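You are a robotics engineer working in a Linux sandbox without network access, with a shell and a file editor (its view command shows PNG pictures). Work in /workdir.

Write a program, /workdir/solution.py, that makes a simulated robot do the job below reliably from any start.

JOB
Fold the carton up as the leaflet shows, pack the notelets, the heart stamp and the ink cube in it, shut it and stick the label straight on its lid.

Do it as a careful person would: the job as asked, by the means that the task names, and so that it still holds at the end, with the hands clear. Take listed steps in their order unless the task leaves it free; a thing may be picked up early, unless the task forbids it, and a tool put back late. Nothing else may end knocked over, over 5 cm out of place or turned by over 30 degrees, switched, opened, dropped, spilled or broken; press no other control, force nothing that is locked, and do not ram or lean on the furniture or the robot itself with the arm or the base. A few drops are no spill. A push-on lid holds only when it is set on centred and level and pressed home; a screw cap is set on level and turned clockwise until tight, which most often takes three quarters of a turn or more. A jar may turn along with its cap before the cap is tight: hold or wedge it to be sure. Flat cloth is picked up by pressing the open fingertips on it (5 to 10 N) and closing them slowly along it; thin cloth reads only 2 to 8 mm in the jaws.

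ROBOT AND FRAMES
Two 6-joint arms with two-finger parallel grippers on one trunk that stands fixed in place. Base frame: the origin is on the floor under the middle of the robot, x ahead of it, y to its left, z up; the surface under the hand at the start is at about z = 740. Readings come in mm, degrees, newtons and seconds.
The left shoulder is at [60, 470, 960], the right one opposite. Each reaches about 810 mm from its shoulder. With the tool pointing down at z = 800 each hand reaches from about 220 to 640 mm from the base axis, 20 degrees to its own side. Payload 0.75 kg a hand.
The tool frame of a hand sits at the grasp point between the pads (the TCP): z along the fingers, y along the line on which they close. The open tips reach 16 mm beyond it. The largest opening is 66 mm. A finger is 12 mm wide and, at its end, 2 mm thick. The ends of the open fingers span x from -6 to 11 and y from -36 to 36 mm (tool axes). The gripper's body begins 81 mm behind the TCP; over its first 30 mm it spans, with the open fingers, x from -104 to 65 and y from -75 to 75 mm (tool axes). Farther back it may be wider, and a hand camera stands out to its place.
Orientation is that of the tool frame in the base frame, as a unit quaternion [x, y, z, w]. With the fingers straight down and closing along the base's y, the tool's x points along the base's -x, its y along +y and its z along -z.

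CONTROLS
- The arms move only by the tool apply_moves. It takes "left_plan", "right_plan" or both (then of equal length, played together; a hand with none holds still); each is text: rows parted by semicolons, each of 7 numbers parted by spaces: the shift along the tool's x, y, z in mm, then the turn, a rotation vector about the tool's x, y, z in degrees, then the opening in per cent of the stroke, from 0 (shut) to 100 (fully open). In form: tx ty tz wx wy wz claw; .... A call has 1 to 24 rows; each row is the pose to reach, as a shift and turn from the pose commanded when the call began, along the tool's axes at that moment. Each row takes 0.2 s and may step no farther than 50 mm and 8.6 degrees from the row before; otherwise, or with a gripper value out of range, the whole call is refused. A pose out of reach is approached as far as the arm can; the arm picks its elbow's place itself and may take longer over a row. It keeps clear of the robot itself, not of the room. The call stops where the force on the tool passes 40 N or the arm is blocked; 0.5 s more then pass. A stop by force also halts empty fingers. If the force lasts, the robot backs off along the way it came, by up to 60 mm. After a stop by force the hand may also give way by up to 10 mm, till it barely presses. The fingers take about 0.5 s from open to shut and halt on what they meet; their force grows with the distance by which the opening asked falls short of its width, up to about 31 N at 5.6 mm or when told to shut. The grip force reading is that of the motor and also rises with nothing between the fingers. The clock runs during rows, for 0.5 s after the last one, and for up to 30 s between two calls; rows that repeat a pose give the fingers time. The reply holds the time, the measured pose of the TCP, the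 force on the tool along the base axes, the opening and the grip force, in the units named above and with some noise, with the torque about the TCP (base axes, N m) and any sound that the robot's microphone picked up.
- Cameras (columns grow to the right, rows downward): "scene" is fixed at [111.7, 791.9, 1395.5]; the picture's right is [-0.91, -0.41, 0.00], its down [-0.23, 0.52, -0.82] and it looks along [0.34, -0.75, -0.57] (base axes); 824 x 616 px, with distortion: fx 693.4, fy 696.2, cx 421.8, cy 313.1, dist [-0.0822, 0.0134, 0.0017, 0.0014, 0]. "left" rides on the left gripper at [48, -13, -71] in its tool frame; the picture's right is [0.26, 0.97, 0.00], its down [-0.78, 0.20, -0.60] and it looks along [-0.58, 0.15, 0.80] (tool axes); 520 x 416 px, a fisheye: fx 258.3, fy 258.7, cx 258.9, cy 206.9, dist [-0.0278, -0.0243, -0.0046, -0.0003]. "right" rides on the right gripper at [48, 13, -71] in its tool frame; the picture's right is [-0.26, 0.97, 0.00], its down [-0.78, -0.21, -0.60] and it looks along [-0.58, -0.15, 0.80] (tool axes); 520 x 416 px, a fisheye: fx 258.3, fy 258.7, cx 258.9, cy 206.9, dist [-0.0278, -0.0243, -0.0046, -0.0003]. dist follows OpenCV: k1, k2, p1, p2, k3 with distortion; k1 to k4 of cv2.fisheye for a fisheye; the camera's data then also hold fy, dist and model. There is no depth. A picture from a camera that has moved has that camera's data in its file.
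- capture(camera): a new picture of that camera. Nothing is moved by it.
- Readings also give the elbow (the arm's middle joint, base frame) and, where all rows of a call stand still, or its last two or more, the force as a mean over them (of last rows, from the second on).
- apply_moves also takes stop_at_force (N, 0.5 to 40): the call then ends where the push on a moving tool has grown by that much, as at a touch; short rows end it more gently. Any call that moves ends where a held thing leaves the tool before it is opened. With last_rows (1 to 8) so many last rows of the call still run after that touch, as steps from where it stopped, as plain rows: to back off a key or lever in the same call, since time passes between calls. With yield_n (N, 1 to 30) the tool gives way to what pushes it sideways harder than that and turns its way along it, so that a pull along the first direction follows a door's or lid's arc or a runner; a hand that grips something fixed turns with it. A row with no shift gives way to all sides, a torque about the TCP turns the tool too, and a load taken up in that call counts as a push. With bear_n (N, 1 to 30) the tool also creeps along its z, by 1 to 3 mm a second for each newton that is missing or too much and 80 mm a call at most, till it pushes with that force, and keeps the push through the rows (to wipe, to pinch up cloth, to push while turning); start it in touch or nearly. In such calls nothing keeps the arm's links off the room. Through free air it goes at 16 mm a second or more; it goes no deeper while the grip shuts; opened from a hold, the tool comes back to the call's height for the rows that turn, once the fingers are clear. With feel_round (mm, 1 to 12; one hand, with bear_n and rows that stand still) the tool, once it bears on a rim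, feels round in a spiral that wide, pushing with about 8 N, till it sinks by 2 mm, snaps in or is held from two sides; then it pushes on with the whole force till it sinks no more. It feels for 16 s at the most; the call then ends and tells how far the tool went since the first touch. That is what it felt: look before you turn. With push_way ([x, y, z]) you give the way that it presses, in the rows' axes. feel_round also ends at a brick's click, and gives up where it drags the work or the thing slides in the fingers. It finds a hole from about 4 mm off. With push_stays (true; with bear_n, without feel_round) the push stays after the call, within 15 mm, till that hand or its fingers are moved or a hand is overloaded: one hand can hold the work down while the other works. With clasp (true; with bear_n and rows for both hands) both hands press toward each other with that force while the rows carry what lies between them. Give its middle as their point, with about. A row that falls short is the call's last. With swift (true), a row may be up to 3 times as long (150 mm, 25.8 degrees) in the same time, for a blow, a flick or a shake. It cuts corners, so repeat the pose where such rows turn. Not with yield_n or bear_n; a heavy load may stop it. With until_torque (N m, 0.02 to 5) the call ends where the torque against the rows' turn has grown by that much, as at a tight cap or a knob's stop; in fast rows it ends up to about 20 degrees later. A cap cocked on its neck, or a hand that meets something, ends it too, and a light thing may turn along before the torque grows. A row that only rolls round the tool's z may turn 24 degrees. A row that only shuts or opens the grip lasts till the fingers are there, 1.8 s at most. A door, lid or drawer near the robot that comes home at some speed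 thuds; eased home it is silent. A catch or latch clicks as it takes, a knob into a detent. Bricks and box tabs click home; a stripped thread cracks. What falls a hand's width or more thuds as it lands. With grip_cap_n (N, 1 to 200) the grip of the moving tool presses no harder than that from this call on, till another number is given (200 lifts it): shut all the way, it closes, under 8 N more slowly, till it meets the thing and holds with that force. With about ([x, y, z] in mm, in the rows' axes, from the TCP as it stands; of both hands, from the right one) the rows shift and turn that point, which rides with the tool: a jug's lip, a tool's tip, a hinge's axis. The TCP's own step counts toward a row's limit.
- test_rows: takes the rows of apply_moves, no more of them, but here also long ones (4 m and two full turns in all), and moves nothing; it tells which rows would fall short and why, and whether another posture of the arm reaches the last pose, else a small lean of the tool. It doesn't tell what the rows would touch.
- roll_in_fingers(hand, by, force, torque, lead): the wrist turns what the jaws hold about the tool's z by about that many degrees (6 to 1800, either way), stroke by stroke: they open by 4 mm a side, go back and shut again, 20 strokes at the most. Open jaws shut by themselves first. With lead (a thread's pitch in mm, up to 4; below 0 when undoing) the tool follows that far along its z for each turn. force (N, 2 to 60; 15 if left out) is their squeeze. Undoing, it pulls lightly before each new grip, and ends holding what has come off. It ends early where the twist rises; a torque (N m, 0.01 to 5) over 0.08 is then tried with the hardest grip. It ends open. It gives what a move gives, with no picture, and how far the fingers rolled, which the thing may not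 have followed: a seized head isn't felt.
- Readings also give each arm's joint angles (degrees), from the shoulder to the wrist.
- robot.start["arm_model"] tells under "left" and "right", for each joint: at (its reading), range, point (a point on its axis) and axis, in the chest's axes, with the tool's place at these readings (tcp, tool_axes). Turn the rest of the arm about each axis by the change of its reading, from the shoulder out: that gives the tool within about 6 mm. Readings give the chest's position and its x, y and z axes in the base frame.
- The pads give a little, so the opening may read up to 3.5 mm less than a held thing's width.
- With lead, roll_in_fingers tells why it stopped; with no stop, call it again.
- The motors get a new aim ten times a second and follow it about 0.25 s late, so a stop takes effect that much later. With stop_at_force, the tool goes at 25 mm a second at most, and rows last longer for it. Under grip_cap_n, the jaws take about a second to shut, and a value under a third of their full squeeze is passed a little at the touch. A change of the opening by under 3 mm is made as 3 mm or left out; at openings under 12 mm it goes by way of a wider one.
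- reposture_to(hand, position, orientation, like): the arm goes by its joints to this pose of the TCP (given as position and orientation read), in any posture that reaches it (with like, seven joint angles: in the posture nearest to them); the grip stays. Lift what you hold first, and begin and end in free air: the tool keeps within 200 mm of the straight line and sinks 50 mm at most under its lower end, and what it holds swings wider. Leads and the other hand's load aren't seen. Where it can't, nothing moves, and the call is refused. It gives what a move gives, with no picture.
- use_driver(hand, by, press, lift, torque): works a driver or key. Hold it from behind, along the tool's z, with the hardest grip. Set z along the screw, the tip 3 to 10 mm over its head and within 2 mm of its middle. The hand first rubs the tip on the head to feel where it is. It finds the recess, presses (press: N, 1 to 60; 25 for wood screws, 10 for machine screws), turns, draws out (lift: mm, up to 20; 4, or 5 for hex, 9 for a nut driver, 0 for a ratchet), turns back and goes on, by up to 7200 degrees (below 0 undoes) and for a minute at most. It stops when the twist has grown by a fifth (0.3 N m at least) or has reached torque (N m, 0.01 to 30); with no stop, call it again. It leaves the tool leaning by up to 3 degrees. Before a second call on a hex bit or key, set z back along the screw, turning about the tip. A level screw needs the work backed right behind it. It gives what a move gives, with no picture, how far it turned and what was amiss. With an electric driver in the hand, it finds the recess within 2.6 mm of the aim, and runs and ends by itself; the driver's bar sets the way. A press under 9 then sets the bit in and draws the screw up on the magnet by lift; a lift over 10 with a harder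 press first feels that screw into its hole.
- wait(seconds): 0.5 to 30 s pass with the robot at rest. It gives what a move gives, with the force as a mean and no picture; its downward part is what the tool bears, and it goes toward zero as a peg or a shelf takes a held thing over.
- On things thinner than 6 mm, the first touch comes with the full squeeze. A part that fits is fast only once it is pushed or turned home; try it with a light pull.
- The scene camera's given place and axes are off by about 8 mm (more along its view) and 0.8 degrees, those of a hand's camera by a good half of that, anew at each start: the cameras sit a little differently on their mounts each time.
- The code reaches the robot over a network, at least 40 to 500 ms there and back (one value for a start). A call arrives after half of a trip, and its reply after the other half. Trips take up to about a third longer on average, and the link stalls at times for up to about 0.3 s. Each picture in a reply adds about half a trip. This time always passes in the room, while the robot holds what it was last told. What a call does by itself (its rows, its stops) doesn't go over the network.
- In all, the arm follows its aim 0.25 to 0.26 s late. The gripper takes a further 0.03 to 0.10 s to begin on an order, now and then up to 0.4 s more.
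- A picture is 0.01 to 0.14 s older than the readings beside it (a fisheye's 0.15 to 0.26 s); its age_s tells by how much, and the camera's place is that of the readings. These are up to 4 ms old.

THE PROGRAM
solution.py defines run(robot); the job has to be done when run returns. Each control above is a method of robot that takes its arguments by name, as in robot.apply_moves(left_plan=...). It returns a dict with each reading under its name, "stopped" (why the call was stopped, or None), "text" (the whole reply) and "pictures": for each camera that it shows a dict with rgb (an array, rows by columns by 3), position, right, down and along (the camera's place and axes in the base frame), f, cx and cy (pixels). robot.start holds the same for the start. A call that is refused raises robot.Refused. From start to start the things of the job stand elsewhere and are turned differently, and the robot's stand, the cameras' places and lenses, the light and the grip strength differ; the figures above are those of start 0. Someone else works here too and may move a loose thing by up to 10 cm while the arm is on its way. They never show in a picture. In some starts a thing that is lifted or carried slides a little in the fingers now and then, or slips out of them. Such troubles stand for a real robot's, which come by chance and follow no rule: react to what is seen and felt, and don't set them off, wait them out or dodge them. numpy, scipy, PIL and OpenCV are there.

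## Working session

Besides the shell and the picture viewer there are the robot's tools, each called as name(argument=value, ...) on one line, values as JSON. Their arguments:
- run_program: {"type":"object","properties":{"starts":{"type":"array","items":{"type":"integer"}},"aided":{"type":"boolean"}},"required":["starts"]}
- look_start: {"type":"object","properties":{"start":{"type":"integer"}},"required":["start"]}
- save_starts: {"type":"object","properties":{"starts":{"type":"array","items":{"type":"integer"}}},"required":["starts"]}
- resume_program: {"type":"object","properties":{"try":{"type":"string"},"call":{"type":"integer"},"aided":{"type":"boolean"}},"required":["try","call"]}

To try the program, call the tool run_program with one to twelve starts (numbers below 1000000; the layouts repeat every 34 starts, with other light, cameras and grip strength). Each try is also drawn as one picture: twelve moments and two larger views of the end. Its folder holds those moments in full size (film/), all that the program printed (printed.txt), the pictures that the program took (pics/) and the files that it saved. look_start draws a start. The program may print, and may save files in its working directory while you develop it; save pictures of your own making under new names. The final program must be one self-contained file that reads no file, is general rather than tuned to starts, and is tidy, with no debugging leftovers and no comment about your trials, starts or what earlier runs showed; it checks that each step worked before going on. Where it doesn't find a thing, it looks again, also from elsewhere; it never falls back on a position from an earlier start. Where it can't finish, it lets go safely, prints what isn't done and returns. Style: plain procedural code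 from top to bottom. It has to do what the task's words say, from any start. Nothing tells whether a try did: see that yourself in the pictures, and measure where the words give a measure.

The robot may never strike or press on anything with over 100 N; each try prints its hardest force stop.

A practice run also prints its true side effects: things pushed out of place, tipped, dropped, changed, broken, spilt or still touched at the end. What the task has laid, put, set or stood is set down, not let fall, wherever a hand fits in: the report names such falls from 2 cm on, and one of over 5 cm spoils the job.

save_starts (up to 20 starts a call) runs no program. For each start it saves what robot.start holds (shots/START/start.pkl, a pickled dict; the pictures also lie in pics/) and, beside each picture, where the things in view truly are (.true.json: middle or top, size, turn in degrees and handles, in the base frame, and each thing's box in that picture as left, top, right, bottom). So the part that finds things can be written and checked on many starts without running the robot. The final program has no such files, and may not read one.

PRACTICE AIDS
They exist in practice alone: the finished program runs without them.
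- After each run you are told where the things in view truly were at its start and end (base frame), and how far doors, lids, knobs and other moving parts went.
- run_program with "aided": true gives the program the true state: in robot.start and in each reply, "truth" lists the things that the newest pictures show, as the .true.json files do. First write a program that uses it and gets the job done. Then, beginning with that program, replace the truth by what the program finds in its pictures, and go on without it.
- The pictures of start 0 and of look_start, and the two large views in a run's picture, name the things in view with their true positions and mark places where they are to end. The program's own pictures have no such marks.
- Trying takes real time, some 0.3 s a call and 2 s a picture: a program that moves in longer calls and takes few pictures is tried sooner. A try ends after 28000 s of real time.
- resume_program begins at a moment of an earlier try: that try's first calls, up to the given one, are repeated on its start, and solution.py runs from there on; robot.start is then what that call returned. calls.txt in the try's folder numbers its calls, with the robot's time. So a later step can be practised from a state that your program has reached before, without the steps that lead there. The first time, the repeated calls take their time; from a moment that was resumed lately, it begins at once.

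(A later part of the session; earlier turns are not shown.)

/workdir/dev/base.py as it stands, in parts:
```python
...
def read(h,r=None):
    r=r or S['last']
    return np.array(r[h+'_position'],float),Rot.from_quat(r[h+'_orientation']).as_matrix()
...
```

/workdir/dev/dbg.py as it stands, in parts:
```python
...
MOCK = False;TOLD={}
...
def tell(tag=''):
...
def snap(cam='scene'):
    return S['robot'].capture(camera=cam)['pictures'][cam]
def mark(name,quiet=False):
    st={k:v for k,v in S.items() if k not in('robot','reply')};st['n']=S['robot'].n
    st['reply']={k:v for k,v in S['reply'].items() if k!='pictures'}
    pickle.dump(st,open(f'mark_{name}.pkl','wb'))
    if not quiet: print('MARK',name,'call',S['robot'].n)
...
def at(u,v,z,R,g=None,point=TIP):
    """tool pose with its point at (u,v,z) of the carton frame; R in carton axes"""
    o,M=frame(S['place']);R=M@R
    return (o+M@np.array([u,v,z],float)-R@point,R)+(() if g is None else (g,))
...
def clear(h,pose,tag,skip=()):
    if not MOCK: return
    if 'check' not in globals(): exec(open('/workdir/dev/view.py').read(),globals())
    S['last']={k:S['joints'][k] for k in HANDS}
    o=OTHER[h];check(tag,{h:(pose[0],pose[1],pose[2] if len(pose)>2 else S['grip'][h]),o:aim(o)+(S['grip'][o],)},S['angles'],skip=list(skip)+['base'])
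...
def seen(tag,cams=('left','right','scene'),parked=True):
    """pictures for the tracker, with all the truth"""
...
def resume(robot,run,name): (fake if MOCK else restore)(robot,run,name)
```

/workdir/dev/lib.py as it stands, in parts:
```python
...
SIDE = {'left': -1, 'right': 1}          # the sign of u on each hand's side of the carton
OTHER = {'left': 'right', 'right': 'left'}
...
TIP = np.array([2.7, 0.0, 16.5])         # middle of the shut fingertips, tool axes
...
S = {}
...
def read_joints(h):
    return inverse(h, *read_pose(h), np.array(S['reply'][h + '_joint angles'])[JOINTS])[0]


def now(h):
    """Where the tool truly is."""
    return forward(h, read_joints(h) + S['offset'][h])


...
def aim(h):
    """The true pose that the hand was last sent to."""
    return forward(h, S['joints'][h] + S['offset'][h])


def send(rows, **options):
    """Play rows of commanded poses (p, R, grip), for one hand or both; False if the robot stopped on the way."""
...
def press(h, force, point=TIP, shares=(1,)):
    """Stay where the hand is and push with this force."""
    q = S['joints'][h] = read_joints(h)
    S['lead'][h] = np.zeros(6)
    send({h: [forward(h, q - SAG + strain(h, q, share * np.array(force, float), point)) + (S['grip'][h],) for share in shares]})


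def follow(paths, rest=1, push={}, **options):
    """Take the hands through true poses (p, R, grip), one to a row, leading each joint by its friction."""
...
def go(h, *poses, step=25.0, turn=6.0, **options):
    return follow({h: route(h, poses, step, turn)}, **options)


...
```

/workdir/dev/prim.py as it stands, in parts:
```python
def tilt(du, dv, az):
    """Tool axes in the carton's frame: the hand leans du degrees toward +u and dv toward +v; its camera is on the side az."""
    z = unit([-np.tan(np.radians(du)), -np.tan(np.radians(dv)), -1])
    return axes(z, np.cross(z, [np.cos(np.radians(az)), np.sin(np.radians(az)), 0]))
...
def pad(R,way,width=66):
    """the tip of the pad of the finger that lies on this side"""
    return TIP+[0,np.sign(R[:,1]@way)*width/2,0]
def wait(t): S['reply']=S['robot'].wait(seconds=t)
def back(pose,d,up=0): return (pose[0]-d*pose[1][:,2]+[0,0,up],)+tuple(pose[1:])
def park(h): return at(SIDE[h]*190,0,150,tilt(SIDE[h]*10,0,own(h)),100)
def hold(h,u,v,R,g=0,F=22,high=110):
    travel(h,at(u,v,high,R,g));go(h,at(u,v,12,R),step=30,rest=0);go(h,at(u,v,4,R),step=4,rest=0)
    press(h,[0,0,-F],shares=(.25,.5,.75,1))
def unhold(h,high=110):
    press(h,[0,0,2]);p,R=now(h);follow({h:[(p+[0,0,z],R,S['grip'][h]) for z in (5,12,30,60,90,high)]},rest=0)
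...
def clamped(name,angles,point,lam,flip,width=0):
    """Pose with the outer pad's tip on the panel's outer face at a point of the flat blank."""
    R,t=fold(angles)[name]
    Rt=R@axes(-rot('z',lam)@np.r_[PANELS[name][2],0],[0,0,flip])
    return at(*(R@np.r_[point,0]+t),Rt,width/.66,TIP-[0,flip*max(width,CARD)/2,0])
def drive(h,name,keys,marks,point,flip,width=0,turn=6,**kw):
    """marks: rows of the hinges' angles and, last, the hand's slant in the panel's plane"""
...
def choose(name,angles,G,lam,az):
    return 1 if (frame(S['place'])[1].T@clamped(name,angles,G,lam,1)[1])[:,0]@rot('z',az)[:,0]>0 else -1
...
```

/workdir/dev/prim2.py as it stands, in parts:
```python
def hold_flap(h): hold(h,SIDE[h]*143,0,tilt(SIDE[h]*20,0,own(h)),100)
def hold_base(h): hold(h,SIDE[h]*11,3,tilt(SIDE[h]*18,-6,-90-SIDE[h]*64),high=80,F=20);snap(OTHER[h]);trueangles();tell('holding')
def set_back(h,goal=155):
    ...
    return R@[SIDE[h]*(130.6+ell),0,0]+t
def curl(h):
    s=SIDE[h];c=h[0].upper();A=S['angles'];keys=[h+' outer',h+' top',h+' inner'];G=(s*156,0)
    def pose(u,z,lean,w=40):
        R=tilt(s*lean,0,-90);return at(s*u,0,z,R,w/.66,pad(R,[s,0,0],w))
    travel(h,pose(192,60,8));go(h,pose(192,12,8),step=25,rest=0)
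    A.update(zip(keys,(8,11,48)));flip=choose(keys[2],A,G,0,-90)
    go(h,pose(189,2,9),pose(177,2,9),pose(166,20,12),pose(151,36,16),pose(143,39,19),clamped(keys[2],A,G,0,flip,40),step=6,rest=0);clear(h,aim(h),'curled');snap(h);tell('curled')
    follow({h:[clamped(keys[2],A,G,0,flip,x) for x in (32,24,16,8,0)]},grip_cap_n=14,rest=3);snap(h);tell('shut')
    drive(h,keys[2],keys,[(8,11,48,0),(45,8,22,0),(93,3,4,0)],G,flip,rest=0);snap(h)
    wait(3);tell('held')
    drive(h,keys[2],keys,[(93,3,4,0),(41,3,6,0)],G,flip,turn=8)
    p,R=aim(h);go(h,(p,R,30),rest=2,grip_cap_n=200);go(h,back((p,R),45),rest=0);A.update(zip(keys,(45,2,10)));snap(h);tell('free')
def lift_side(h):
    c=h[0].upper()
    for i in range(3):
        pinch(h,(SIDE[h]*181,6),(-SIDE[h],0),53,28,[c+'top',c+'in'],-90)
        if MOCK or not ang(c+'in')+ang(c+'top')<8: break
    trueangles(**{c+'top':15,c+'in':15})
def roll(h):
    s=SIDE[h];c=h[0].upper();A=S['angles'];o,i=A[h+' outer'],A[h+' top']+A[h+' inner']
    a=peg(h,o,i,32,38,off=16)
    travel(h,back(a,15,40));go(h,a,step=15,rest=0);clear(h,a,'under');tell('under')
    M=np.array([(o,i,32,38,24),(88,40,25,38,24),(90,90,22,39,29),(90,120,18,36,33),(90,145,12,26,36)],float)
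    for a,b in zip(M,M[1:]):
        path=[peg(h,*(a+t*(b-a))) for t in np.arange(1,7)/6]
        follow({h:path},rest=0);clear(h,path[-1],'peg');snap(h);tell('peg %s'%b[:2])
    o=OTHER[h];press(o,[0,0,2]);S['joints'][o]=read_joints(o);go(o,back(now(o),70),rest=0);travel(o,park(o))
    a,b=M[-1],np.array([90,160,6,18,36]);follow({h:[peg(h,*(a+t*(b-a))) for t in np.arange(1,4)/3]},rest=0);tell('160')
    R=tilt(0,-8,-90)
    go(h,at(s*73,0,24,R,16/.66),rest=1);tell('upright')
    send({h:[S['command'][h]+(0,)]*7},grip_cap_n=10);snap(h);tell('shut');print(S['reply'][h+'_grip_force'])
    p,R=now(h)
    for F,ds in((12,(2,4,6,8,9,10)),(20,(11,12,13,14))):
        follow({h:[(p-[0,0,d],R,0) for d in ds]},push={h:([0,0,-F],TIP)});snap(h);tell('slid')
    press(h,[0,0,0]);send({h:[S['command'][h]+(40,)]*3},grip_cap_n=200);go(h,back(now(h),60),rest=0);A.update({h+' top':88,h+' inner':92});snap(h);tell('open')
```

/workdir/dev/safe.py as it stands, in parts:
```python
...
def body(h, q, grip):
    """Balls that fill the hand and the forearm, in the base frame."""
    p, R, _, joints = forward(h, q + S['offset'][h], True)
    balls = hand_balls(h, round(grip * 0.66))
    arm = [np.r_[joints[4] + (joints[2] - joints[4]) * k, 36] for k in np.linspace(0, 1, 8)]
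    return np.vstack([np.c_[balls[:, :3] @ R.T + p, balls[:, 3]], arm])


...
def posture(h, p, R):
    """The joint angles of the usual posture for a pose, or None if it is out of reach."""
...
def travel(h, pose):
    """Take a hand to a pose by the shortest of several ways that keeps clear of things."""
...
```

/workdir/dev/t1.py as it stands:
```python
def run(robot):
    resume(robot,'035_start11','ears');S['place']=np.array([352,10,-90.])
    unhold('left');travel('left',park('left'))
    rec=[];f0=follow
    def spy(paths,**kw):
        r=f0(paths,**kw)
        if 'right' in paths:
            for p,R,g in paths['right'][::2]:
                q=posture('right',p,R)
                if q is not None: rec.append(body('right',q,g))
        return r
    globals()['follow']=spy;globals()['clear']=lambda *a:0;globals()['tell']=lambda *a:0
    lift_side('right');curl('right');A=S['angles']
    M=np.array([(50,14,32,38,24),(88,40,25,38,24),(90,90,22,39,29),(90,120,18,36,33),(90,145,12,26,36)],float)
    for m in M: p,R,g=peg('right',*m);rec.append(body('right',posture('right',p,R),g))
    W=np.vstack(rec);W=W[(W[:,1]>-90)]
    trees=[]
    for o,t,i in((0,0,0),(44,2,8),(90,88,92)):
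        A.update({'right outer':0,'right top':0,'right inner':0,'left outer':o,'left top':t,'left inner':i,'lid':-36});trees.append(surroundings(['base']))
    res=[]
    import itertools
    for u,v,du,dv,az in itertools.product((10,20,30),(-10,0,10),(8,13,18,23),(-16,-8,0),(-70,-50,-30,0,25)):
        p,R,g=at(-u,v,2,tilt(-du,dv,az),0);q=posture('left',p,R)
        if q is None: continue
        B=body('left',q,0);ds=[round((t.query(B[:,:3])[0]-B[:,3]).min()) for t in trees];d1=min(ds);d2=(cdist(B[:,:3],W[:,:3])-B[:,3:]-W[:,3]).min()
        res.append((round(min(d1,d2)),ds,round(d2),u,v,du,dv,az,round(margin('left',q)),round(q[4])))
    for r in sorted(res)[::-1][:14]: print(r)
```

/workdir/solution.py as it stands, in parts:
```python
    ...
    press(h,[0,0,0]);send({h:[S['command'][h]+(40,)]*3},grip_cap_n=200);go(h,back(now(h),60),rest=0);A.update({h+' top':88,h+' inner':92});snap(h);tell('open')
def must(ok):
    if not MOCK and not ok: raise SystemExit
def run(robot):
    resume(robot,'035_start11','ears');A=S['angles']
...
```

resume_program(try="035_start11", call=231, aided=true)

```text
start 11: the program ran to its end; ended at 591 s after 97 calls; force stops 0; side effects: none; picture: runs/038_start11/film.png
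truly, at the start (base frame, mm): carton middle [362.0, 33.0, 741.0], turned -90.0 degrees; notelets middle [407.0, -319.0, 755.0], turned -87.0 degrees; carton inside top [366.0, 33.0, 742.0], turned -90.0 degrees; heart stamp middle [497.0, -330.0, 757.0], turned -98.0 degrees; ink cube middle [577.0, -316.0, 755.0], turned -85.0 degrees; label middle [378.0, 384.0, 815.0], turned -123.0 degrees; carton left outer wall middle [362.0, 134.0, 741.0], turned to -0.0 degrees (shut 90.0, open 0.0); carton left front ear middle [292.0, 126.0, 741.0], turned to -0.0 degrees (shut 90.0, open 0.0); carton left wall top middle [362.0, 162.0, 741.0], turned to -0.0 degrees (shut 90.0, open 0.0); carton front wall middle [291.0, 33.0, 741.0], turned to 0.0 degrees (shut 90.0, open 0.0); carton left inner wall middle [362.0, 188.0, 741.0], turned to -0.0 degrees (shut 90.0, open 0.0); carton left back ear middle [431.0, 126.0, 741.0], turned to 0.0 degrees (shut 90.0, open 0.0); carton back wall middle [433.0, 33.0, 741.0], turned to -0.0 degrees (shut 90.0, open 0.0); carton right front ear middle [292.0, -60.0, 741.0], turned to -0.0 degrees (shut 90.0, open 0.0); carton left lid wing middle [504.0, 119.0, 741.0], turned to 0.0 degrees (shut 90.0, open 0.0); carton right outer wall middle [362.0, -68.0, 741.0], turned to -0.0 degrees (shut 90.0, open 0.0)
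truly, at the end (base frame, mm): carton middle [325.0, 29.0, 741.0], turned -97.0 degrees; notelets middle [407.0, -319.0, 755.0], turned -87.0 degrees; carton inside top [329.0, 28.0, 742.0], turned -97.0 degrees; heart stamp middle [497.0, -330.0, 757.0], turned -98.0 degrees; ink cube middle [577.0, -316.0, 755.0], turned -85.0 degrees; label middle [378.0, 384.0, 815.0], turned -123.0 degrees; carton right inner wall middle [310.0, -99.0, 799.0], turned to 11.7 degrees (shut 90.0, open 0.0); carton left inner wall middle [335.0, 112.0, 798.0], turned to 35.6 degrees (shut 90.0, open 0.0); carton left wall top middle [338.0, 134.0, 783.0], turned to 60.3 degrees (shut 90.0, open 0.0); carton left lid wing middle [414.0, 104.0, 825.0], turned to -0.5 degrees (shut 90.0, open 0.0); carton right lid wing middle [393.0, -66.0, 826.0], turned to 3.4 degrees (shut 90.0, open 0.0); carton right wall top middle [312.0, -84.0, 777.0], turned to -0.1 degrees (shut 90.0, open 0.0); carton left outer wall middle [336.0, 119.0, 761.0], turned to 51.9 degrees (shut 90.0, open 0.0); carton left front ear middle [306.0, 107.0, 766.0], turned to 84.3 degrees (shut 90.0, open 0.0); carton left back ear middle [362.0, 99.0, 765.0], turned to 86.8 degrees (shut 90.0, open 0.0); carton right outer wall middle [314.0, -65.0, 759.0], turned to 44.0 degrees (shut 90.0, open 0.0)
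truly, parts that move: carton left outer wall turns from 90 (shut) to 0 (open) degrees: -0 at the start, -0.7 to 90.5 on the way, 51.9 at the end; carton left front ear turns from 90 (shut) to 0 (open) degrees: -0 at the start, -0 to 90.1 on the way, 84.3 at the end; carton left wall top turns from 90 (shut) to 0 (open) degrees: -0 at the start, -2.4 to 102.4 on the way, 60.3 at the end; carton front wall turns from 90 (shut) to 0 (open) degrees: 0 at the start, 0 to 88.1 on the way, 86 at the end; carton left inner wall turns from 90 (shut) to 0 (open) degrees: -0 at the start, -0 to 67.7 on the way, 35.6 at the end; carton left back ear turns from 90 (shut) to 0 (open) degrees: 0 at the start, 0 to 90.2 on the way, 86.8 at the end; carton back wall turns from 90 (shut) to 0 (open) degrees: -0 at the start, -0 to 92.3 on the way, 88.4 at the end; carton right front ear turns from 90 (shut) to 0 (open) degrees: -0 at the start, -0 to 90 on the way, 84.1 at the end
w0 R[163.6   0.4  91.9] e[1.3 0.4 1. ] w20
[268] r_up | Rout=44 | [344  13 741] -91 t0 |
[273] holding |  | [344  12 741] -91 t0 | R[14.9 -1.   1.6] e[ 2.2 -2.2 -2.5] w0
closed out [-181.     1.1   -1.7] in [-126.9    1.    -0.2] w 54.1 gf 9.3 [1.0, 0.3]
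roll out [-175.     1.7   23.3] in [-127.9    2.4    0.3] w 52.4 gf 8.1 [8.9, 21.7]
[281] pinched | Lin=11 | [343  10 741] -92 t0 | L[-153.6    1.1   90.9] e[1.2 0.2 1.9] w66 R[15.2 -1.1  1.6] e[ 4.6 -3.2 -2.5] w0
[285] curled | Lin=31 Lout=16 Ltop=13 | [343  10 741] -92 t0 | L[-122.2    0.5   41.2] e[-0.2  0.5  1. ] w40 R[15.4 -1.2  1.4] e[ 4.8 -3.3 -2.7] w0
[287] shut | Lin=37 | [342  10 741] -91 t0 | L[-136.5   -2.8   32.2] e[ 3.2 -2.8 -0.5] w1 R[15.3 -1.7  1.7] e[ 4.7 -3.8 -2.4] w0
[290] held | F=86 Lbe=90 Lfe=90 Lin=10 Lout=90 Ltop=-0 | [342  10 742] -91 t1 | L[-71.3  -1.3  74.6] e[-3.1 -1.3 -6. ] w1 R[16.  -1.9  2.1] e[ 5.4 -4.  -2. ] w0
[294] free | Lbe=87 Lfe=84 | [339  10 741] -90 t0 | L[-162.2   -0.8   94.4] e[ 0.1 -0.8  3.5] w20 R[15.6 -3.9  1.5] e[ 5.  -6.  -2.6] w0
[297] l_up | Lout=47 | [339  10 741] -90 t0 | R[15.9 -0.6  1.5] e[ 4.8 -6.1 -2.6] w0
MARK up call 297
[299] under |  | [339  10 741] -90 t0 | L[-157.5   -0.3   48.8] e[ 1.5 -0.3  2.9] w38 R[16.  -0.6  1.5] e[ 4.9 -6.1 -2.6] w0
[301] peg [88. 40.] | Lbe=90 Lfe=90 Lin=24 Lout=90 Ltop=8 | [339  10 741] -90 t0 | L[-81.6   1.3  67.3] e[-0.8  1.3  1.5] w38 R[16.  -0.6  1.5] e[ 4.9 -6.1 -2.6] w0
[303] peg [90. 90.] | Lin=35 Ltop=48 | [339  10 741] -90 t0 | L[-62.1   1.9  50. ] e[-0.3  1.9  2.5] w38 R[16.1 -0.6  1.5] e[ 5.  -6.1 -2.6] w0
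[305] peg [ 90. 120.] | Ltop=77 | [339  10 741] -90 t0 | L[-60.    2.   35.3] e[-0.3  2.   3.6] w35 R[16.1 -0.6  1.5] e[ 5.  -6.1 -2.6] w0
[307] peg [ 90. 145.] | Lin=40 Ltop=102 | [339  10 741] -90 t0 | L[-64.2   4.3  24.4] e[-1.7  4.3  4. ] w25 R[16.2 -0.7  1.5] e[ 5.  -6.2 -2.6] w0
[311] 160 | Lin=54 | [337   6 741] -90 t0 | L[-63.1   1.2  21.3] e[3.7 1.2 4.2] w19
[312] upright | Lin=58 | [336  15 743] -90 t2 | L[-72.6   0.1  25.7] e[0.4 0.1 1.7] w16
[314] shut | Lin=62 | [336  13 743] -90 t2 | L[-71.7   0.8  26.1] e[1.3 0.8 2.1] w14
8.0
[316] slid | Lin=68 Ltop=95 | [336  13 741] -90 t0 | L[-71.8   1.   18.3] e[-0.1  0.2  2.2] w15
[318] slid | Lin=63 Ltop=100 | [336  13 741] -90 t0 | L[-71.7   0.7  14.4] e[ 0.  -0.   2.3] w17
[322] open | Lin=54 Lout=88 Ltop=90 | [323  27 774] -91 t22 | L[-71.1  -8.   74.5] e[ 0.5 -0.2  0.7] w26
[328] l_in | Lbe=87 Lfe=84 Lin=36 Lout=52 Ltop=60 | [325  29 741] -97 t0 |
```

```bash
cd /workdir/dev; python3 - <<'E'
s=open('prim2.py').read()
a=s.index("    o=OTHER[h];press(o,[0,0,2])")
s=s[:a]+'''    latch(h)
def latch(h):
    s=SIDE[h];c=h[0].upper();A=S['angles']
    o=OTHER[h];press(o,[0,0,2]);S['joints'][o]=read_joints(o);go(o,back(now(o),70),rest=0);travel(o,park(o))
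    R=tilt(0,-8,-90)
    go(h,at(s*69,0,19,tilt(s*5,-8,-90),20/.66),at(s*73,0,19,R,13/.66),step=2,rest=0);tell('upright')
    send({h:[S['command'][h]+(4.5/.66,)]*4},grip_cap_n=200);snap(h);tell('shut');print(S['reply'][h+'_grip_force'],S['reply'][h+'_width'])
    p,R=now(h)
    for F,ds in((12,(2,4,6,7)),(20,(8,9,10,11))):
        follow({h:[(p-[0,0,d],R,4.5/.66) for d in ds]},push={h:([0,0,-F],TIP)});snap(h);tell('slid');print(S['reply'][h+'_grip_force'],S['reply'][h+'_width'])
    press(h,[0,0,0]);send({h:[S['command'][h]+(60,)]*3});go(h,back(now(h),60),rest=0);A.update({h+' top':88,h+' inner':92});snap(h);tell('open')
'''
open('prim2.py','w').write(s)
s=open('dbg.py').read()
s+='''def must(ok):
    if not MOCK and not ok: raise SystemExit
'''
open('dbg.py','w').write(s)
E
cat > e21.py <<'E'
def run(robot):
    resume(robot,'038_start11',307);A=S['angles']
    latch('left');seen('l_in');must(A['left top']>80)
    hold_base('left');roll('right');seen('r_in');mark('rolled')
E
./b e21.py 11 200 | grep  "TRAVEL\|^start\|Err\|Fail\|line" | sed 's/| . lim [0-9]* plat [0-9]* table 4. out .*| hands/| hands/'
```

```text
start 11 time 80 calls 55
```

resume_program(try="038_start11", call=307, aided=true)

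```text
start 11: the program ran to its end; ended at 590 s after 20 calls; force stops 1, the hardest at 41 N; side effects: none; picture: runs/039_start11/film.png
truly, at the start (base frame, mm): carton middle [362.0, 33.0, 741.0], turned -90.0 degrees; notelets middle [407.0, -319.0, 755.0], turned -87.0 degrees; carton inside top [366.0, 33.0, 742.0], turned -90.0 degrees; heart stamp middle [497.0, -330.0, 757.0], turned -98.0 degrees; ink cube middle [577.0, -316.0, 755.0], turned -85.0 degrees; label middle [378.0, 384.0, 815.0], turned -123.0 degrees; carton left outer wall middle [362.0, 134.0, 741.0], turned to -0.0 degrees (shut 90.0, open 0.0); carton left front ear middle [292.0, 126.0, 741.0], turned to -0.0 degrees (shut 90.0, open 0.0); carton left wall top middle [362.0, 162.0, 741.0], turned to -0.0 degrees (shut 90.0, open 0.0); carton front wall middle [291.0, 33.0, 741.0], turned to 0.0 degrees (shut 90.0, open 0.0); carton left inner wall middle [362.0, 188.0, 741.0], turned to -0.0 degrees (shut 90.0, open 0.0); carton left back ear middle [431.0, 126.0, 741.0], turned to 0.0 degrees (shut 90.0, open 0.0); carton back wall middle [433.0, 33.0, 741.0], turned to -0.0 degrees (shut 90.0, open 0.0); carton right front ear middle [292.0, -60.0, 741.0], turned to -0.0 degrees (shut 90.0, open 0.0); carton left lid wing middle [504.0, 119.0, 741.0], turned to 0.0 degrees (shut 90.0, open 0.0); carton right outer wall middle [362.0, -68.0, 741.0], turned to -0.0 degrees (shut 90.0, open 0.0)
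truly, at the end (base frame, mm): carton middle [332.0, 4.0, 741.0], turned -91.0 degrees; notelets middle [407.0, -319.0, 755.0], turned -87.0 degrees; carton inside top [336.0, 4.0, 742.0], turned -91.0 degrees; heart stamp middle [497.0, -330.0, 757.0], turned -98.0 degrees; ink cube middle [577.0, -316.0, 755.0], turned -85.0 degrees; label middle [378.0, 384.0, 815.0], turned -123.0 degrees; carton right inner wall middle [331.0, -125.0, 799.0], turned to 11.7 degrees (shut 90.0, open 0.0); carton right wall top middle [331.0, -109.0, 777.0], turned to -0.1 degrees (shut 90.0, open 0.0); carton right lid wing middle [410.0, -82.0, 826.0], turned to 3.4 degrees (shut 90.0, open 0.0); carton left wall top middle [334.0, 110.0, 783.0], turned to 59.9 degrees (shut 90.0, open 0.0); carton left lid wing middle [413.0, 89.0, 825.0], turned to -0.5 degrees (shut 90.0, open 0.0); carton left inner wall middle [333.0, 87.0, 795.0], turned to 44.5 degrees (shut 90.0, open 0.0); carton right outer wall middle [331.0, -90.0, 758.0], turned to 43.9 degrees (shut 90.0, open 0.0); carton left outer wall middle [333.0, 96.0, 761.0], turned to 52.0 degrees (shut 90.0, open 0.0); carton right back ear middle [359.0, -71.0, 765.0], turned to 86.3 degrees (shut 90.0, open 0.0); carton right front ear middle [303.0, -71.0, 766.0], turned to 83.9 degrees (shut 90.0, open 0.0)
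truly, parts that move: carton left outer wall turns from 90 (shut) to 0 (open) degrees: -0 at the start, -0.7 to 90.5 on the way, 52 at the end; carton left front ear turns from 90 (shut) to 0 (open) degrees: -0 at the start, -0 to 90.1 on the way, 84.3 at the end; carton left wall top turns from 90 (shut) to 0 (open) degrees: -0 at the start, -2.4 to 101.7 on the way, 59.9 at the end; carton front wall turns from 90 (shut) to 0 (open) degrees: 0 at the start, 0 to 88.1 on the way, 86 at the end; carton left inner wall turns from 90 (shut) to 0 (open) degrees: -0 at the start, -0 to 86.2 on the way, 44.5 at the end; carton left back ear turns from 90 (shut) to 0 (open) degrees: 0 at the start, 0 to 90.2 on the way, 86.8 at the end; carton back wall turns from 90 (shut) to 0 (open) degrees: -0 at the start, -0 to 92.3 on the way, 87.2 at the end; carton right front ear turns from 90 (shut) to 0 (open) degrees: -0 at the start, -0 to 90 on the way, 83.9 at the end
[311] upright | B=88 F=86 Lbe=89 Lfe=89 Lin=63 Lout=89 Ltop=100 lid=-39 Rin=12 | [336  10 741] -90 t0 | L[-69.7   0.2  23.2] e[3.3 0.2 4.2] w14
[313] shut | Lin=70 Ltop=95 | [336  10 741] -90 t0 | L[-69.6   0.6  23.8] e[3.4 0.6 4.8] w13
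32.8 12.6
[315] slid | Lin=75 Ltop=90 | [336  10 741] -90 t0 | L[-69.    0.8  23.1] e[0.6 0.2 6.3] w13
32.8 12.6
   NOTE 316 stopped in row 5 (left hand) the force on the tool passed its limit at 41 N (the readings are from after the stop); the commanded pose is now the measured one
HALT left stopped in row 5 (left hand): the force on the tool passed its limit at 41 N (the readings are from after the stop); the commanded pose is now the measured one []
[317] slid | Lin=77 | [336   9 741] -90 t0 | L[-68.9   0.9  23.2] e[ 0. -0. -0.] w12
32.4 12.2
[321] open | Lbe=87 Lfe=84 Lin=44 Lout=52 Ltop=60 | [332   4 741] -91 t0 | L[-69.3  -7.5  81.1] e[-0.3 -0.4 -1.6] w39
[327] l_in | Rbe=86 Rfe=84 Rwing=3 Rout=44 | [332   4 741] -91 t0 |
```

```bash
cd /workdir/dev; python3 - <<'E'
s=open('t1.py').read()
s=s.replace("    W=np.vstack(rec)","    p,R,g=at(73,0,15,tilt(0,-8,-90),10);rec.append(body('right',posture('right',p,R),g))\n    W=np.vstack(rec)")
s=s.replace("(10,20,30),(-10,0,10),(8,13,18,23),(-16,-8,0),(-70,-50,-30,0,25)","(10,20,30),(-12,0,12),(16,21,26),(-16,-8,0),(-70,-50,-30,0,15,25)")
open('t1.py','w').write(s)
E
./b t1.py 11 15
```

```text
(10, [14, 11, 12], 10, 20, -12, 16, 0, 25, 17, 38)
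(7, [17, 7, 13], 9, 20, 0, 16, -8, 25, 9, 31)
(7, [12, 7, 12], 12, 20, 0, 16, 0, 15, 28, 40)
(6, [12, 7, 6], 17, 30, 0, 16, 0, 15, 29, 39)
(6, [10, 6, 8], 6, 30, 0, 16, 0, 0, 29, 39)
(5, [19, 7, 19], 5, 10, 12, 16, -8, 15, 20, 33)
(5, [18, 5, 13], 9, 20, 12, 16, -8, 25, 10, 32)
(5, [17, 5, 5], 15, 30, 0, 16, -8, 25, 10, 30)
(5, [15, 7, 14], 5, 20, -12, 16, 0, 15, 27, 38)
(5, [15, 7, 5], 11, 30, -12, 16, 0, 15, 29, 37)
(5, [11, 10, 11], 5, 20, 0, 16, 0, 25, 18, 40)
(5, [7, 5, 6], 6, 30, -12, 16, -8, 15, 19, 29)
(5, [6, 5, 6], 11, 20, -12, 21, -8, 25, 17, 24)
(4, [17, 12, 17], 4, 10, 0, 16, -8, 25, 7, 32)
start 11 time 43 calls 24
```

```bash
cd /workdir/dev; python3 - <<'E'
s=open('prim2.py').read()
s=s.replace("hold(h,SIDE[h]*11,3,tilt(SIDE[h]*18,-6,-90-SIDE[h]*64)","hold(h,SIDE[h]*17,-8,tilt(SIDE[h]*17,0,90+SIDE[h]*68)")
s=s.replace("(90,120,18,36,33),(90,145,12,26,36)]","(90,113,18,36,35),(90,145,12,27,32),(90,165,5,19,28)]")
a=s.index("    o=OTHER[h];press(o,[0,0,2])");b=s.index("    send({h:[S['command'][h]+(4.5/.66,)]*4}")
s=s[:a]+'''    R=tilt(0,-8,-90)
    go(h,at(s*72,0,25,R,12/.66),step=2,rest=0);snap(h);tell('upright')
'''+s[b:]
s=s.replace("((12,(2,4,6,7)),(20,(8,9,10,11)))","((10,(2,4,6,8)),(18,(10,12,13,14)))")
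s+="    unhold(OTHER[h],70)\n"
open('prim2.py','w').write(s)
E
cat > e21.py <<'E'
def run(robot):
    resume(robot,'038_start11','up');A=S['angles']
    unhold('right',70);hold_base('right');roll('left');seen('l_in');must(A['left top']>80)
    hold_base('left');roll('right');seen('r_in');mark('rolled')
E
./b e21.py 11 200 | grep  "TRAVEL\|^start\|Err\|Fail\|line\|^peg" | sed 's/| . lim [0-9]* plat [0-9]* table 4. out .*| hands/| hands/'
```

```text
peg | L lim 47 plat 102 table 94 out 126 q112 27 24 27 left inner:1 | hands 62
peg | L lim 42 plat 93 table 78 out 121 q106 18 25 37 left front ear:5 left outer:5 left inner:1 | hands 44
peg | L lim 39 plat 89 table 69 out 118 q103 10 28 46 left front ear:0 left back ear:1 left outer:0 left top:5 left inner:2 | hands 37
peg | L lim 37 plat 86 table 63 out 116 q100 1 33 54 left front ear:2 left back ear:4 left outer:3 left inner:2 | hands 30
peg | L lim 35 plat 86 table 68 out 111 q96 -6 41 60 left front ear:5 left top:6 left inner:2 | hands 22
peg | R lim 45 plat 101 table 94 out 126 q108 24 24 32 right inner:1 | hands 62
peg | R lim 40 plat 93 table 78 out 121 q103 16 26 42 right front ear:5 right outer:5 right inner:1 | hands 44
peg | R lim 37 plat 89 table 69 out 118 q99 8 29 50 right front ear:0 right back ear:1 right outer:0 right top:5 right inner:2 | hands 37
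peg | R lim 35 plat 86 table 63 out 116 q96 0 35 56 right front ear:2 right back ear:4 right outer:3 right inner:2 | hands 30
peg | R lim 33 plat 86 table 68 out 111 q92 -6 43 62 right front ear:5 right top:6 right inner:2 | hands 22
start 11 time 114 calls 79
```

resume_program(try="038_start11", call=297, aided=true)

```text
start 11: the program ran to its end; ended at 601 s after 40 calls; force stops 1, the hardest at 40 N; side effects: none; picture: runs/040_start11/film.png
truly, at the start (base frame, mm): carton middle [362.0, 33.0, 741.0], turned -90.0 degrees; notelets middle [407.0, -319.0, 755.0], turned -87.0 degrees; carton inside top [366.0, 33.0, 742.0], turned -90.0 degrees; heart stamp middle [497.0, -330.0, 757.0], turned -98.0 degrees; ink cube middle [577.0, -316.0, 755.0], turned -85.0 degrees; label middle [378.0, 384.0, 815.0], turned -123.0 degrees; carton left outer wall middle [362.0, 134.0, 741.0], turned to -0.0 degrees (shut 90.0, open 0.0); carton left front ear middle [292.0, 126.0, 741.0], turned to -0.0 degrees (shut 90.0, open 0.0); carton left wall top middle [362.0, 162.0, 741.0], turned to -0.0 degrees (shut 90.0, open 0.0); carton front wall middle [291.0, 33.0, 741.0], turned to 0.0 degrees (shut 90.0, open 0.0); carton left inner wall middle [362.0, 188.0, 741.0], turned to -0.0 degrees (shut 90.0, open 0.0); carton left back ear middle [431.0, 126.0, 741.0], turned to 0.0 degrees (shut 90.0, open 0.0); carton back wall middle [433.0, 33.0, 741.0], turned to -0.0 degrees (shut 90.0, open 0.0); carton right front ear middle [292.0, -60.0, 741.0], turned to -0.0 degrees (shut 90.0, open 0.0); carton left lid wing middle [504.0, 119.0, 741.0], turned to 0.0 degrees (shut 90.0, open 0.0); carton right outer wall middle [362.0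, -68.0, 741.0], turned to -0.0 degrees (shut 90.0, open 0.0)
truly, at the end (base frame, mm): carton middle [339.0, 9.0, 741.0], turned -90.0 degrees; notelets middle [407.0, -319.0, 755.0], turned -87.0 degrees; carton inside top [343.0, 9.0, 742.0], turned -90.0 degrees; heart stamp middle [497.0, -330.0, 757.0], turned -98.0 degrees; ink cube middle [577.0, -316.0, 755.0], turned -85.0 degrees; label middle [378.0, 384.0, 815.0], turned -123.0 degrees; carton right inner wall middle [339.0, -121.0, 799.0], turned to 11.7 degrees (shut 90.0, open 0.0); carton left wall top middle [339.0, 114.0, 783.0], turned to 56.5 degrees (shut 90.0, open 0.0); carton left inner wall middle [339.0, 93.0, 797.0], turned to 41.8 degrees (shut 90.0, open 0.0); carton left lid wing middle [417.0, 94.0, 825.0], turned to -0.5 degrees (shut 90.0, open 0.0); carton right lid wing middle [417.0, -77.0, 826.0], turned to 3.4 degrees (shut 90.0, open 0.0); carton right wall top middle [339.0, -105.0, 777.0], turned to -0.2 degrees (shut 90.0, open 0.0); carton left outer wall middle [339.0, 100.0, 761.0], turned to 52.0 degrees (shut 90.0, open 0.0); carton right outer wall middle [339.0, -85.0, 758.0], turned to 43.8 degrees (shut 90.0, open 0.0); carton left front ear middle [311.0, 84.0, 766.0], turned to 84.2 degrees (shut 90.0, open 0.0); carton left back ear middle [366.0, 83.0, 765.0], turned to 86.8 degrees (shut 90.0, open 0.0)
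truly, parts that move: carton left outer wall turns from 90 (shut) to 0 (open) degrees: -0 at the start, -0.7 to 90.5 on the way, 52 at the end; carton left front ear turns from 90 (shut) to 0 (open) degrees: -0 at the start, -0 to 90.2 on the way, 84.2 at the end; carton left wall top turns from 90 (shut) to 0 (open) degrees: -0 at the start, -2.4 to 101.8 on the way, 56.5 at the end; carton front wall turns from 90 (shut) to 0 (open) degrees: 0 at the start, 0 to 88.1 on the way, 85.7 at the end; carton left inner wall turns from 90 (shut) to 0 (open) degrees: -0 at the start, -0 to 77.4 on the way, 41.8 at the end; carton left back ear turns from 90 (shut) to 0 (open) degrees: 0 at the start, 0 to 90.4 on the way, 86.8 at the end; carton back wall turns from 90 (shut) to 0 (open) degrees: -0 at the start, -0 to 92.3 on the way, 88.3 at the end; carton right front ear turns from 90 (shut) to 0 (open) degrees: -0 at the start, -0 to 90 on the way, 84.1 at the end
[304] holding | B=88 F=86 Lbe=87 Lfe=84 lid=-40 Rbe=86 Rfe=84 Rin=12 Rout=44 | [340  10 741] -90 t0 | R[ 22.4 -12.3   1.9] e[ 2.7 -2.3 -3. ] w0
[306] under | Lin=11 Lout=47 | [339  10 741] -90 t0 | L[-158.     0.1   48.4] e[1.1 0.1 2.5] w38 R[ 23.1 -12.6   1.8] e[ 3.3 -2.6 -3.1] w0
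[308] peg [88. 40.] | Lbe=90 Lfe=90 Lin=23 Lout=90 Ltop=7 | [339  10 741] -90 t0 | L[-81.7   0.5  67.4] e[-0.9  0.5  1.6] w38 R[ 23.1 -12.6   1.8] e[ 3.4 -2.6 -3.1] w0
[310] peg [90. 90.] | Lin=36 Ltop=46 | [339  10 741] -90 t0 | L[-63.8   1.8  50.2] e[-2.   1.8  2.7] w38 R[ 23.3 -12.7   1.8] e[ 3.6 -2.7 -3.1] w0
[312] peg [ 90. 113.] | Ltop=72 | [339   9 741] -90 t0 | L[-58.5   2.7  37.8] e[-2.3  2.7  2.9] w35 R[ 23.8 -12.7   1.7] e[ 4.1 -2.7 -3.2] w0
[314] peg [ 90. 145.] | Ltop=101 | [339   9 741] -90 t0 | L[-63.3   2.3  27.1] e[1.9 2.3 3.4] w25 R[ 24.  -12.8   1.7] e[ 4.3 -2.8 -3.2] w0
[316] peg [ 90. 165.] | Lin=54 | [339   9 741] -90 t0 | L[-69.2  -0.1  26.7] e[ 3.1 -0.1  2.9] w20 R[ 24.  -13.    1.7] e[ 4.3 -2.9 -3.2] w0
[318] upright | Lin=62 | [339   9 741] -90 t0 | L[-69.4  -0.3  27.5] e[ 2.6 -0.3  2.5] w13 R[ 24.  -13.    1.7] e[ 4.3 -2.9 -3.2] w0
[320] shut | Lin=68 Ltop=96 | [339   9 741] -90 t0 | L[-69.4  -0.3  27.5] e[ 2.6 -0.3  2.5] w12 R[ 24.1 -13.    1.6] e[ 4.4 -2.9 -3.3] w0
32.5 11.6
[322] slid | Lin=75 Ltop=90 | [339   9 741] -90 t0 | L[-68.4   0.2  27.2] e[1.1 0.5 7.7] w11 R[ 24.6 -12.7   1.6] e[ 4.8 -2.6 -3.3] w0
33.4 11.2
   NOTE 323 stopped in row 4 (left hand) the force on the tool passed its limit at 40 N (the readings are from after the stop); the commanded pose is now the measured one
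HALT left stopped in row 4 (left hand): the force on the tool passed its limit at 40 N (the readings are from after the stop); the commanded pose is now the measured one []
[324] slid |  | [339   8 741] -90 t0 | L[-68.5  -0.   27.3] e[ 0. -0.  0.] w11 R[ 24.8 -12.8   2. ] e[ 5.1 -2.7 -2.9] w0
33.0 11.2
[328] open | Lbe=87 Lfe=84 Lin=42 Lout=52 | [339   9 741] -90 t0 | L[-69.1  -8.8  85.6] e[-0.3 -0.4 -1.2] w40 R[ 24.3 -12.6   2.3] e[ 4.6 -2.6 -2.6] w0
[337] l_in | Ltop=56 Rwing=3 | [339   9 741] -90 t0 |
```

```bash
cd /workdir/dev; python3 - <<'E'
s=open('prim2.py').read()
a=s.index('def curl(h):');b=s.index('def lift_side')
s=s[:a]+'''def curl(h):
    s=SIDE[h];c=h[0].upper();A=S['angles'];keys=[h+' outer',h+' top',h+' inner'];G=(s*156,0)
    def pose(u,z,lean,w=30):
        R=tilt(s*lean,0,-90);return at(s*u,0,z,R,w/.66,pad(R,[s,0,0],w))
    travel(h,pose(192,60,8));go(h,pose(192,12,8),step=25,rest=0)
    go(h,pose(189,2,9),pose(177,2,9),pose(166,20,12),pose(151,33,14),step=6,rest=0);snap(h);tell('curled')
    go(h,pose(133,34,14),pose(122,31,14),pose(114,26,14),step=5,rest=3);A.update(zip(keys,(0,11,110)));clear(h,aim(h),'over');snap(h);tell('over');wait(2)
    A.update(zip(keys,(0,5,66)));flip=choose(keys[2],A,G,0,-90)
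    go(h,pose(130,29,16),clamped(keys[2],A,G,0,flip,30),step=6,rest=0);snap(h);tell('back')
    follow({h:[clamped(keys[2],A,G,0,flip,x) for x in (24,16,8,0)]},grip_cap_n=14,rest=3);snap(h);tell('shut')
    drive(h,keys[2],keys,[(0,5,66,0),(45,4,32,0),(93,2,8,0)],G,flip,rest=0);snap(h)
    wait(3);tell('held')
    drive(h,keys[2],keys,[(93,2,8,0),(41,2,12,0)],G,flip,turn=8)
    p,R=aim(h);go(h,(p,R,30),rest=2,grip_cap_n=200);go(h,back((p,R),45),rest=0);A.update(zip(keys,(45,2,12)));snap(h);tell('free')
'''+s[b:]
a=s.index("    M=np.array([(o,i,32,38,24)");b=s.index("    for a,b in zip(M,M[1:]):\n        path=[peg")
s=s[:a]+"    M=np.array([(o,i,32,38,26),(64,25,32,38,26),(70,65,30,38,26),(80,92,26,38,26),(90,115,18,32,29),(90,145,12,25,33),(90,165,5,18,35)],float)\n"+s[b:]
s=s.replace("go(h,at(s*72,0,25,R,12/.66)","go(h,at(s*72.5,0,17,R,12/.66)").replace("((10,(2,4,6,8)),(18,(10,12,13,14)))","((10,(2,4,5,6)),(18,(7,8,9,10)))")
open('prim2.py','w').write(s)
E
cat > e21.py <<'E'
def run(robot):
    resume(robot,'035_start11','ears');A=S['angles']
    unhold('left');hold_base('left');lift_side('right');curl('right');unhold('left',70);seen('r_up');must(A['right outer']>35)
    hold_base('right');lift_side('left');curl('left');travel('left',park('left'));seen('l_up',('left','scene'),False);mark('up');must(A['left outer']>35)
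    roll('left');seen('l_in');must(A['left top']>80)
    hold_base('left');roll('right');seen('r_in');mark('rolled')
E
./b e21.py 11 200 | grep  "TRAVEL\|^start\|Err\|Fail\|line\|^peg . L\|^over" | sed 's/| . lim [0-9]* plat [0-9]* table 4. out .*| hands/| hands/'
```

```text
over | R lim 37 plat 109 table 70 out 154 q98 15 39 39 right front ear:6 right back ear:6 right inner:-0 | hands 61
over | L lim 39 plat 112 table 70 out 154 q102 16 38 34 left front ear:5 left inner:-0 | hands 61
peg | L lim 49 plat 110 table 88 out 173 q120 58 23 -10 left inner:1 | hands 100
peg | L lim 47 plat 108 table 85 out 148 q115 48 22 3 left inner:1 | hands 76
peg | L lim 43 plat 104 table 77 out 135 q110 33 22 20 left inner:2 | hands 58
peg | L lim 39 plat 100 table 72 out 119 q102 11 29 43 left front ear:1 left back ear:2 left outer:1 left top:6 left inner:1 | hands 43
peg | L lim 36 plat 96 table 63 out 114 q98 2 33 52 left front ear:-0 left back ear:2 left outer:1 left inner:2 | hands 28
peg | L lim 34 plat 95 table 61 out 108 q94 -5 41 58 left front ear:2 left back ear:4 left outer:4 left inner:1 | hands 17
start 11 time 250 calls 154
```

```bash
cd /workdir; ls; ls dev; wc -l dev/*.py solution.py; ls runs | tail -5
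```

```text
dev
pics
runs
shots
solution.py
start0
b
base.py
cal1.py
cal2.py
cal3.py
cam.py
dbg.py
e1.py
e10.py
e11.py
e12.py
e13.py
e14.py
e15.py
e16.py
e17.py
e18.py
e19.py
e2.py
e20.py
e21.py
e3.py
e4.py
e5.py
e6.py
e7.py
e8.py
e9.py
fing.py
geo.py
geo1.py
geo2.py
kin.py
lib.py
log
mock.py
mont.py
ov.py
plat.py
prim.py
prim2.py
safe.py
t1.py
top.py
trk.py
truth.pkl
view.py
    31 dev/base.py
    16 dev/cal1.py
    34 dev/cal2.py
    23 dev/cal3.py
    39 dev/cam.py
   141 dev/dbg.py
    17 dev/e1.py
    33 dev/e10.py
    15 dev/e11.py
     7 dev/e12.py
    13 dev/e13.py
    19 dev/e14.py
    11 dev/e15.py
     7 dev/e16.py
     8 dev/e17.py
    13 dev/e18.py
    17 dev/e19.py
    28 dev/e2.py
    11 dev/e20.py
     6 dev/e21.py
    20 dev/e3.py
    24 dev/e4.py
    27 dev/e5.py
    25 dev/e6.py
    39 dev/e7.py
    25 dev/e8.py
    19 dev/e9.py
    20 dev/fing.py
    61 dev/geo.py
    15 dev/geo1.py
    10 dev/geo2.py
    26 dev/kin.py
   385 dev/lib.py
    48 dev/mock.py
    15 dev/mont.py
    12 dev/ov.py
    17 dev/plat.py
   213 dev/prim.py
    86 dev/prim2.py
    80 dev/safe.py
    28 dev/t1.py
    15 dev/top.py
    53 dev/trk.py
    46 dev/view.py
   972 solution.py
  2770 total
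036_start11
037_start11
038_start11
039_start11
040_start11
```

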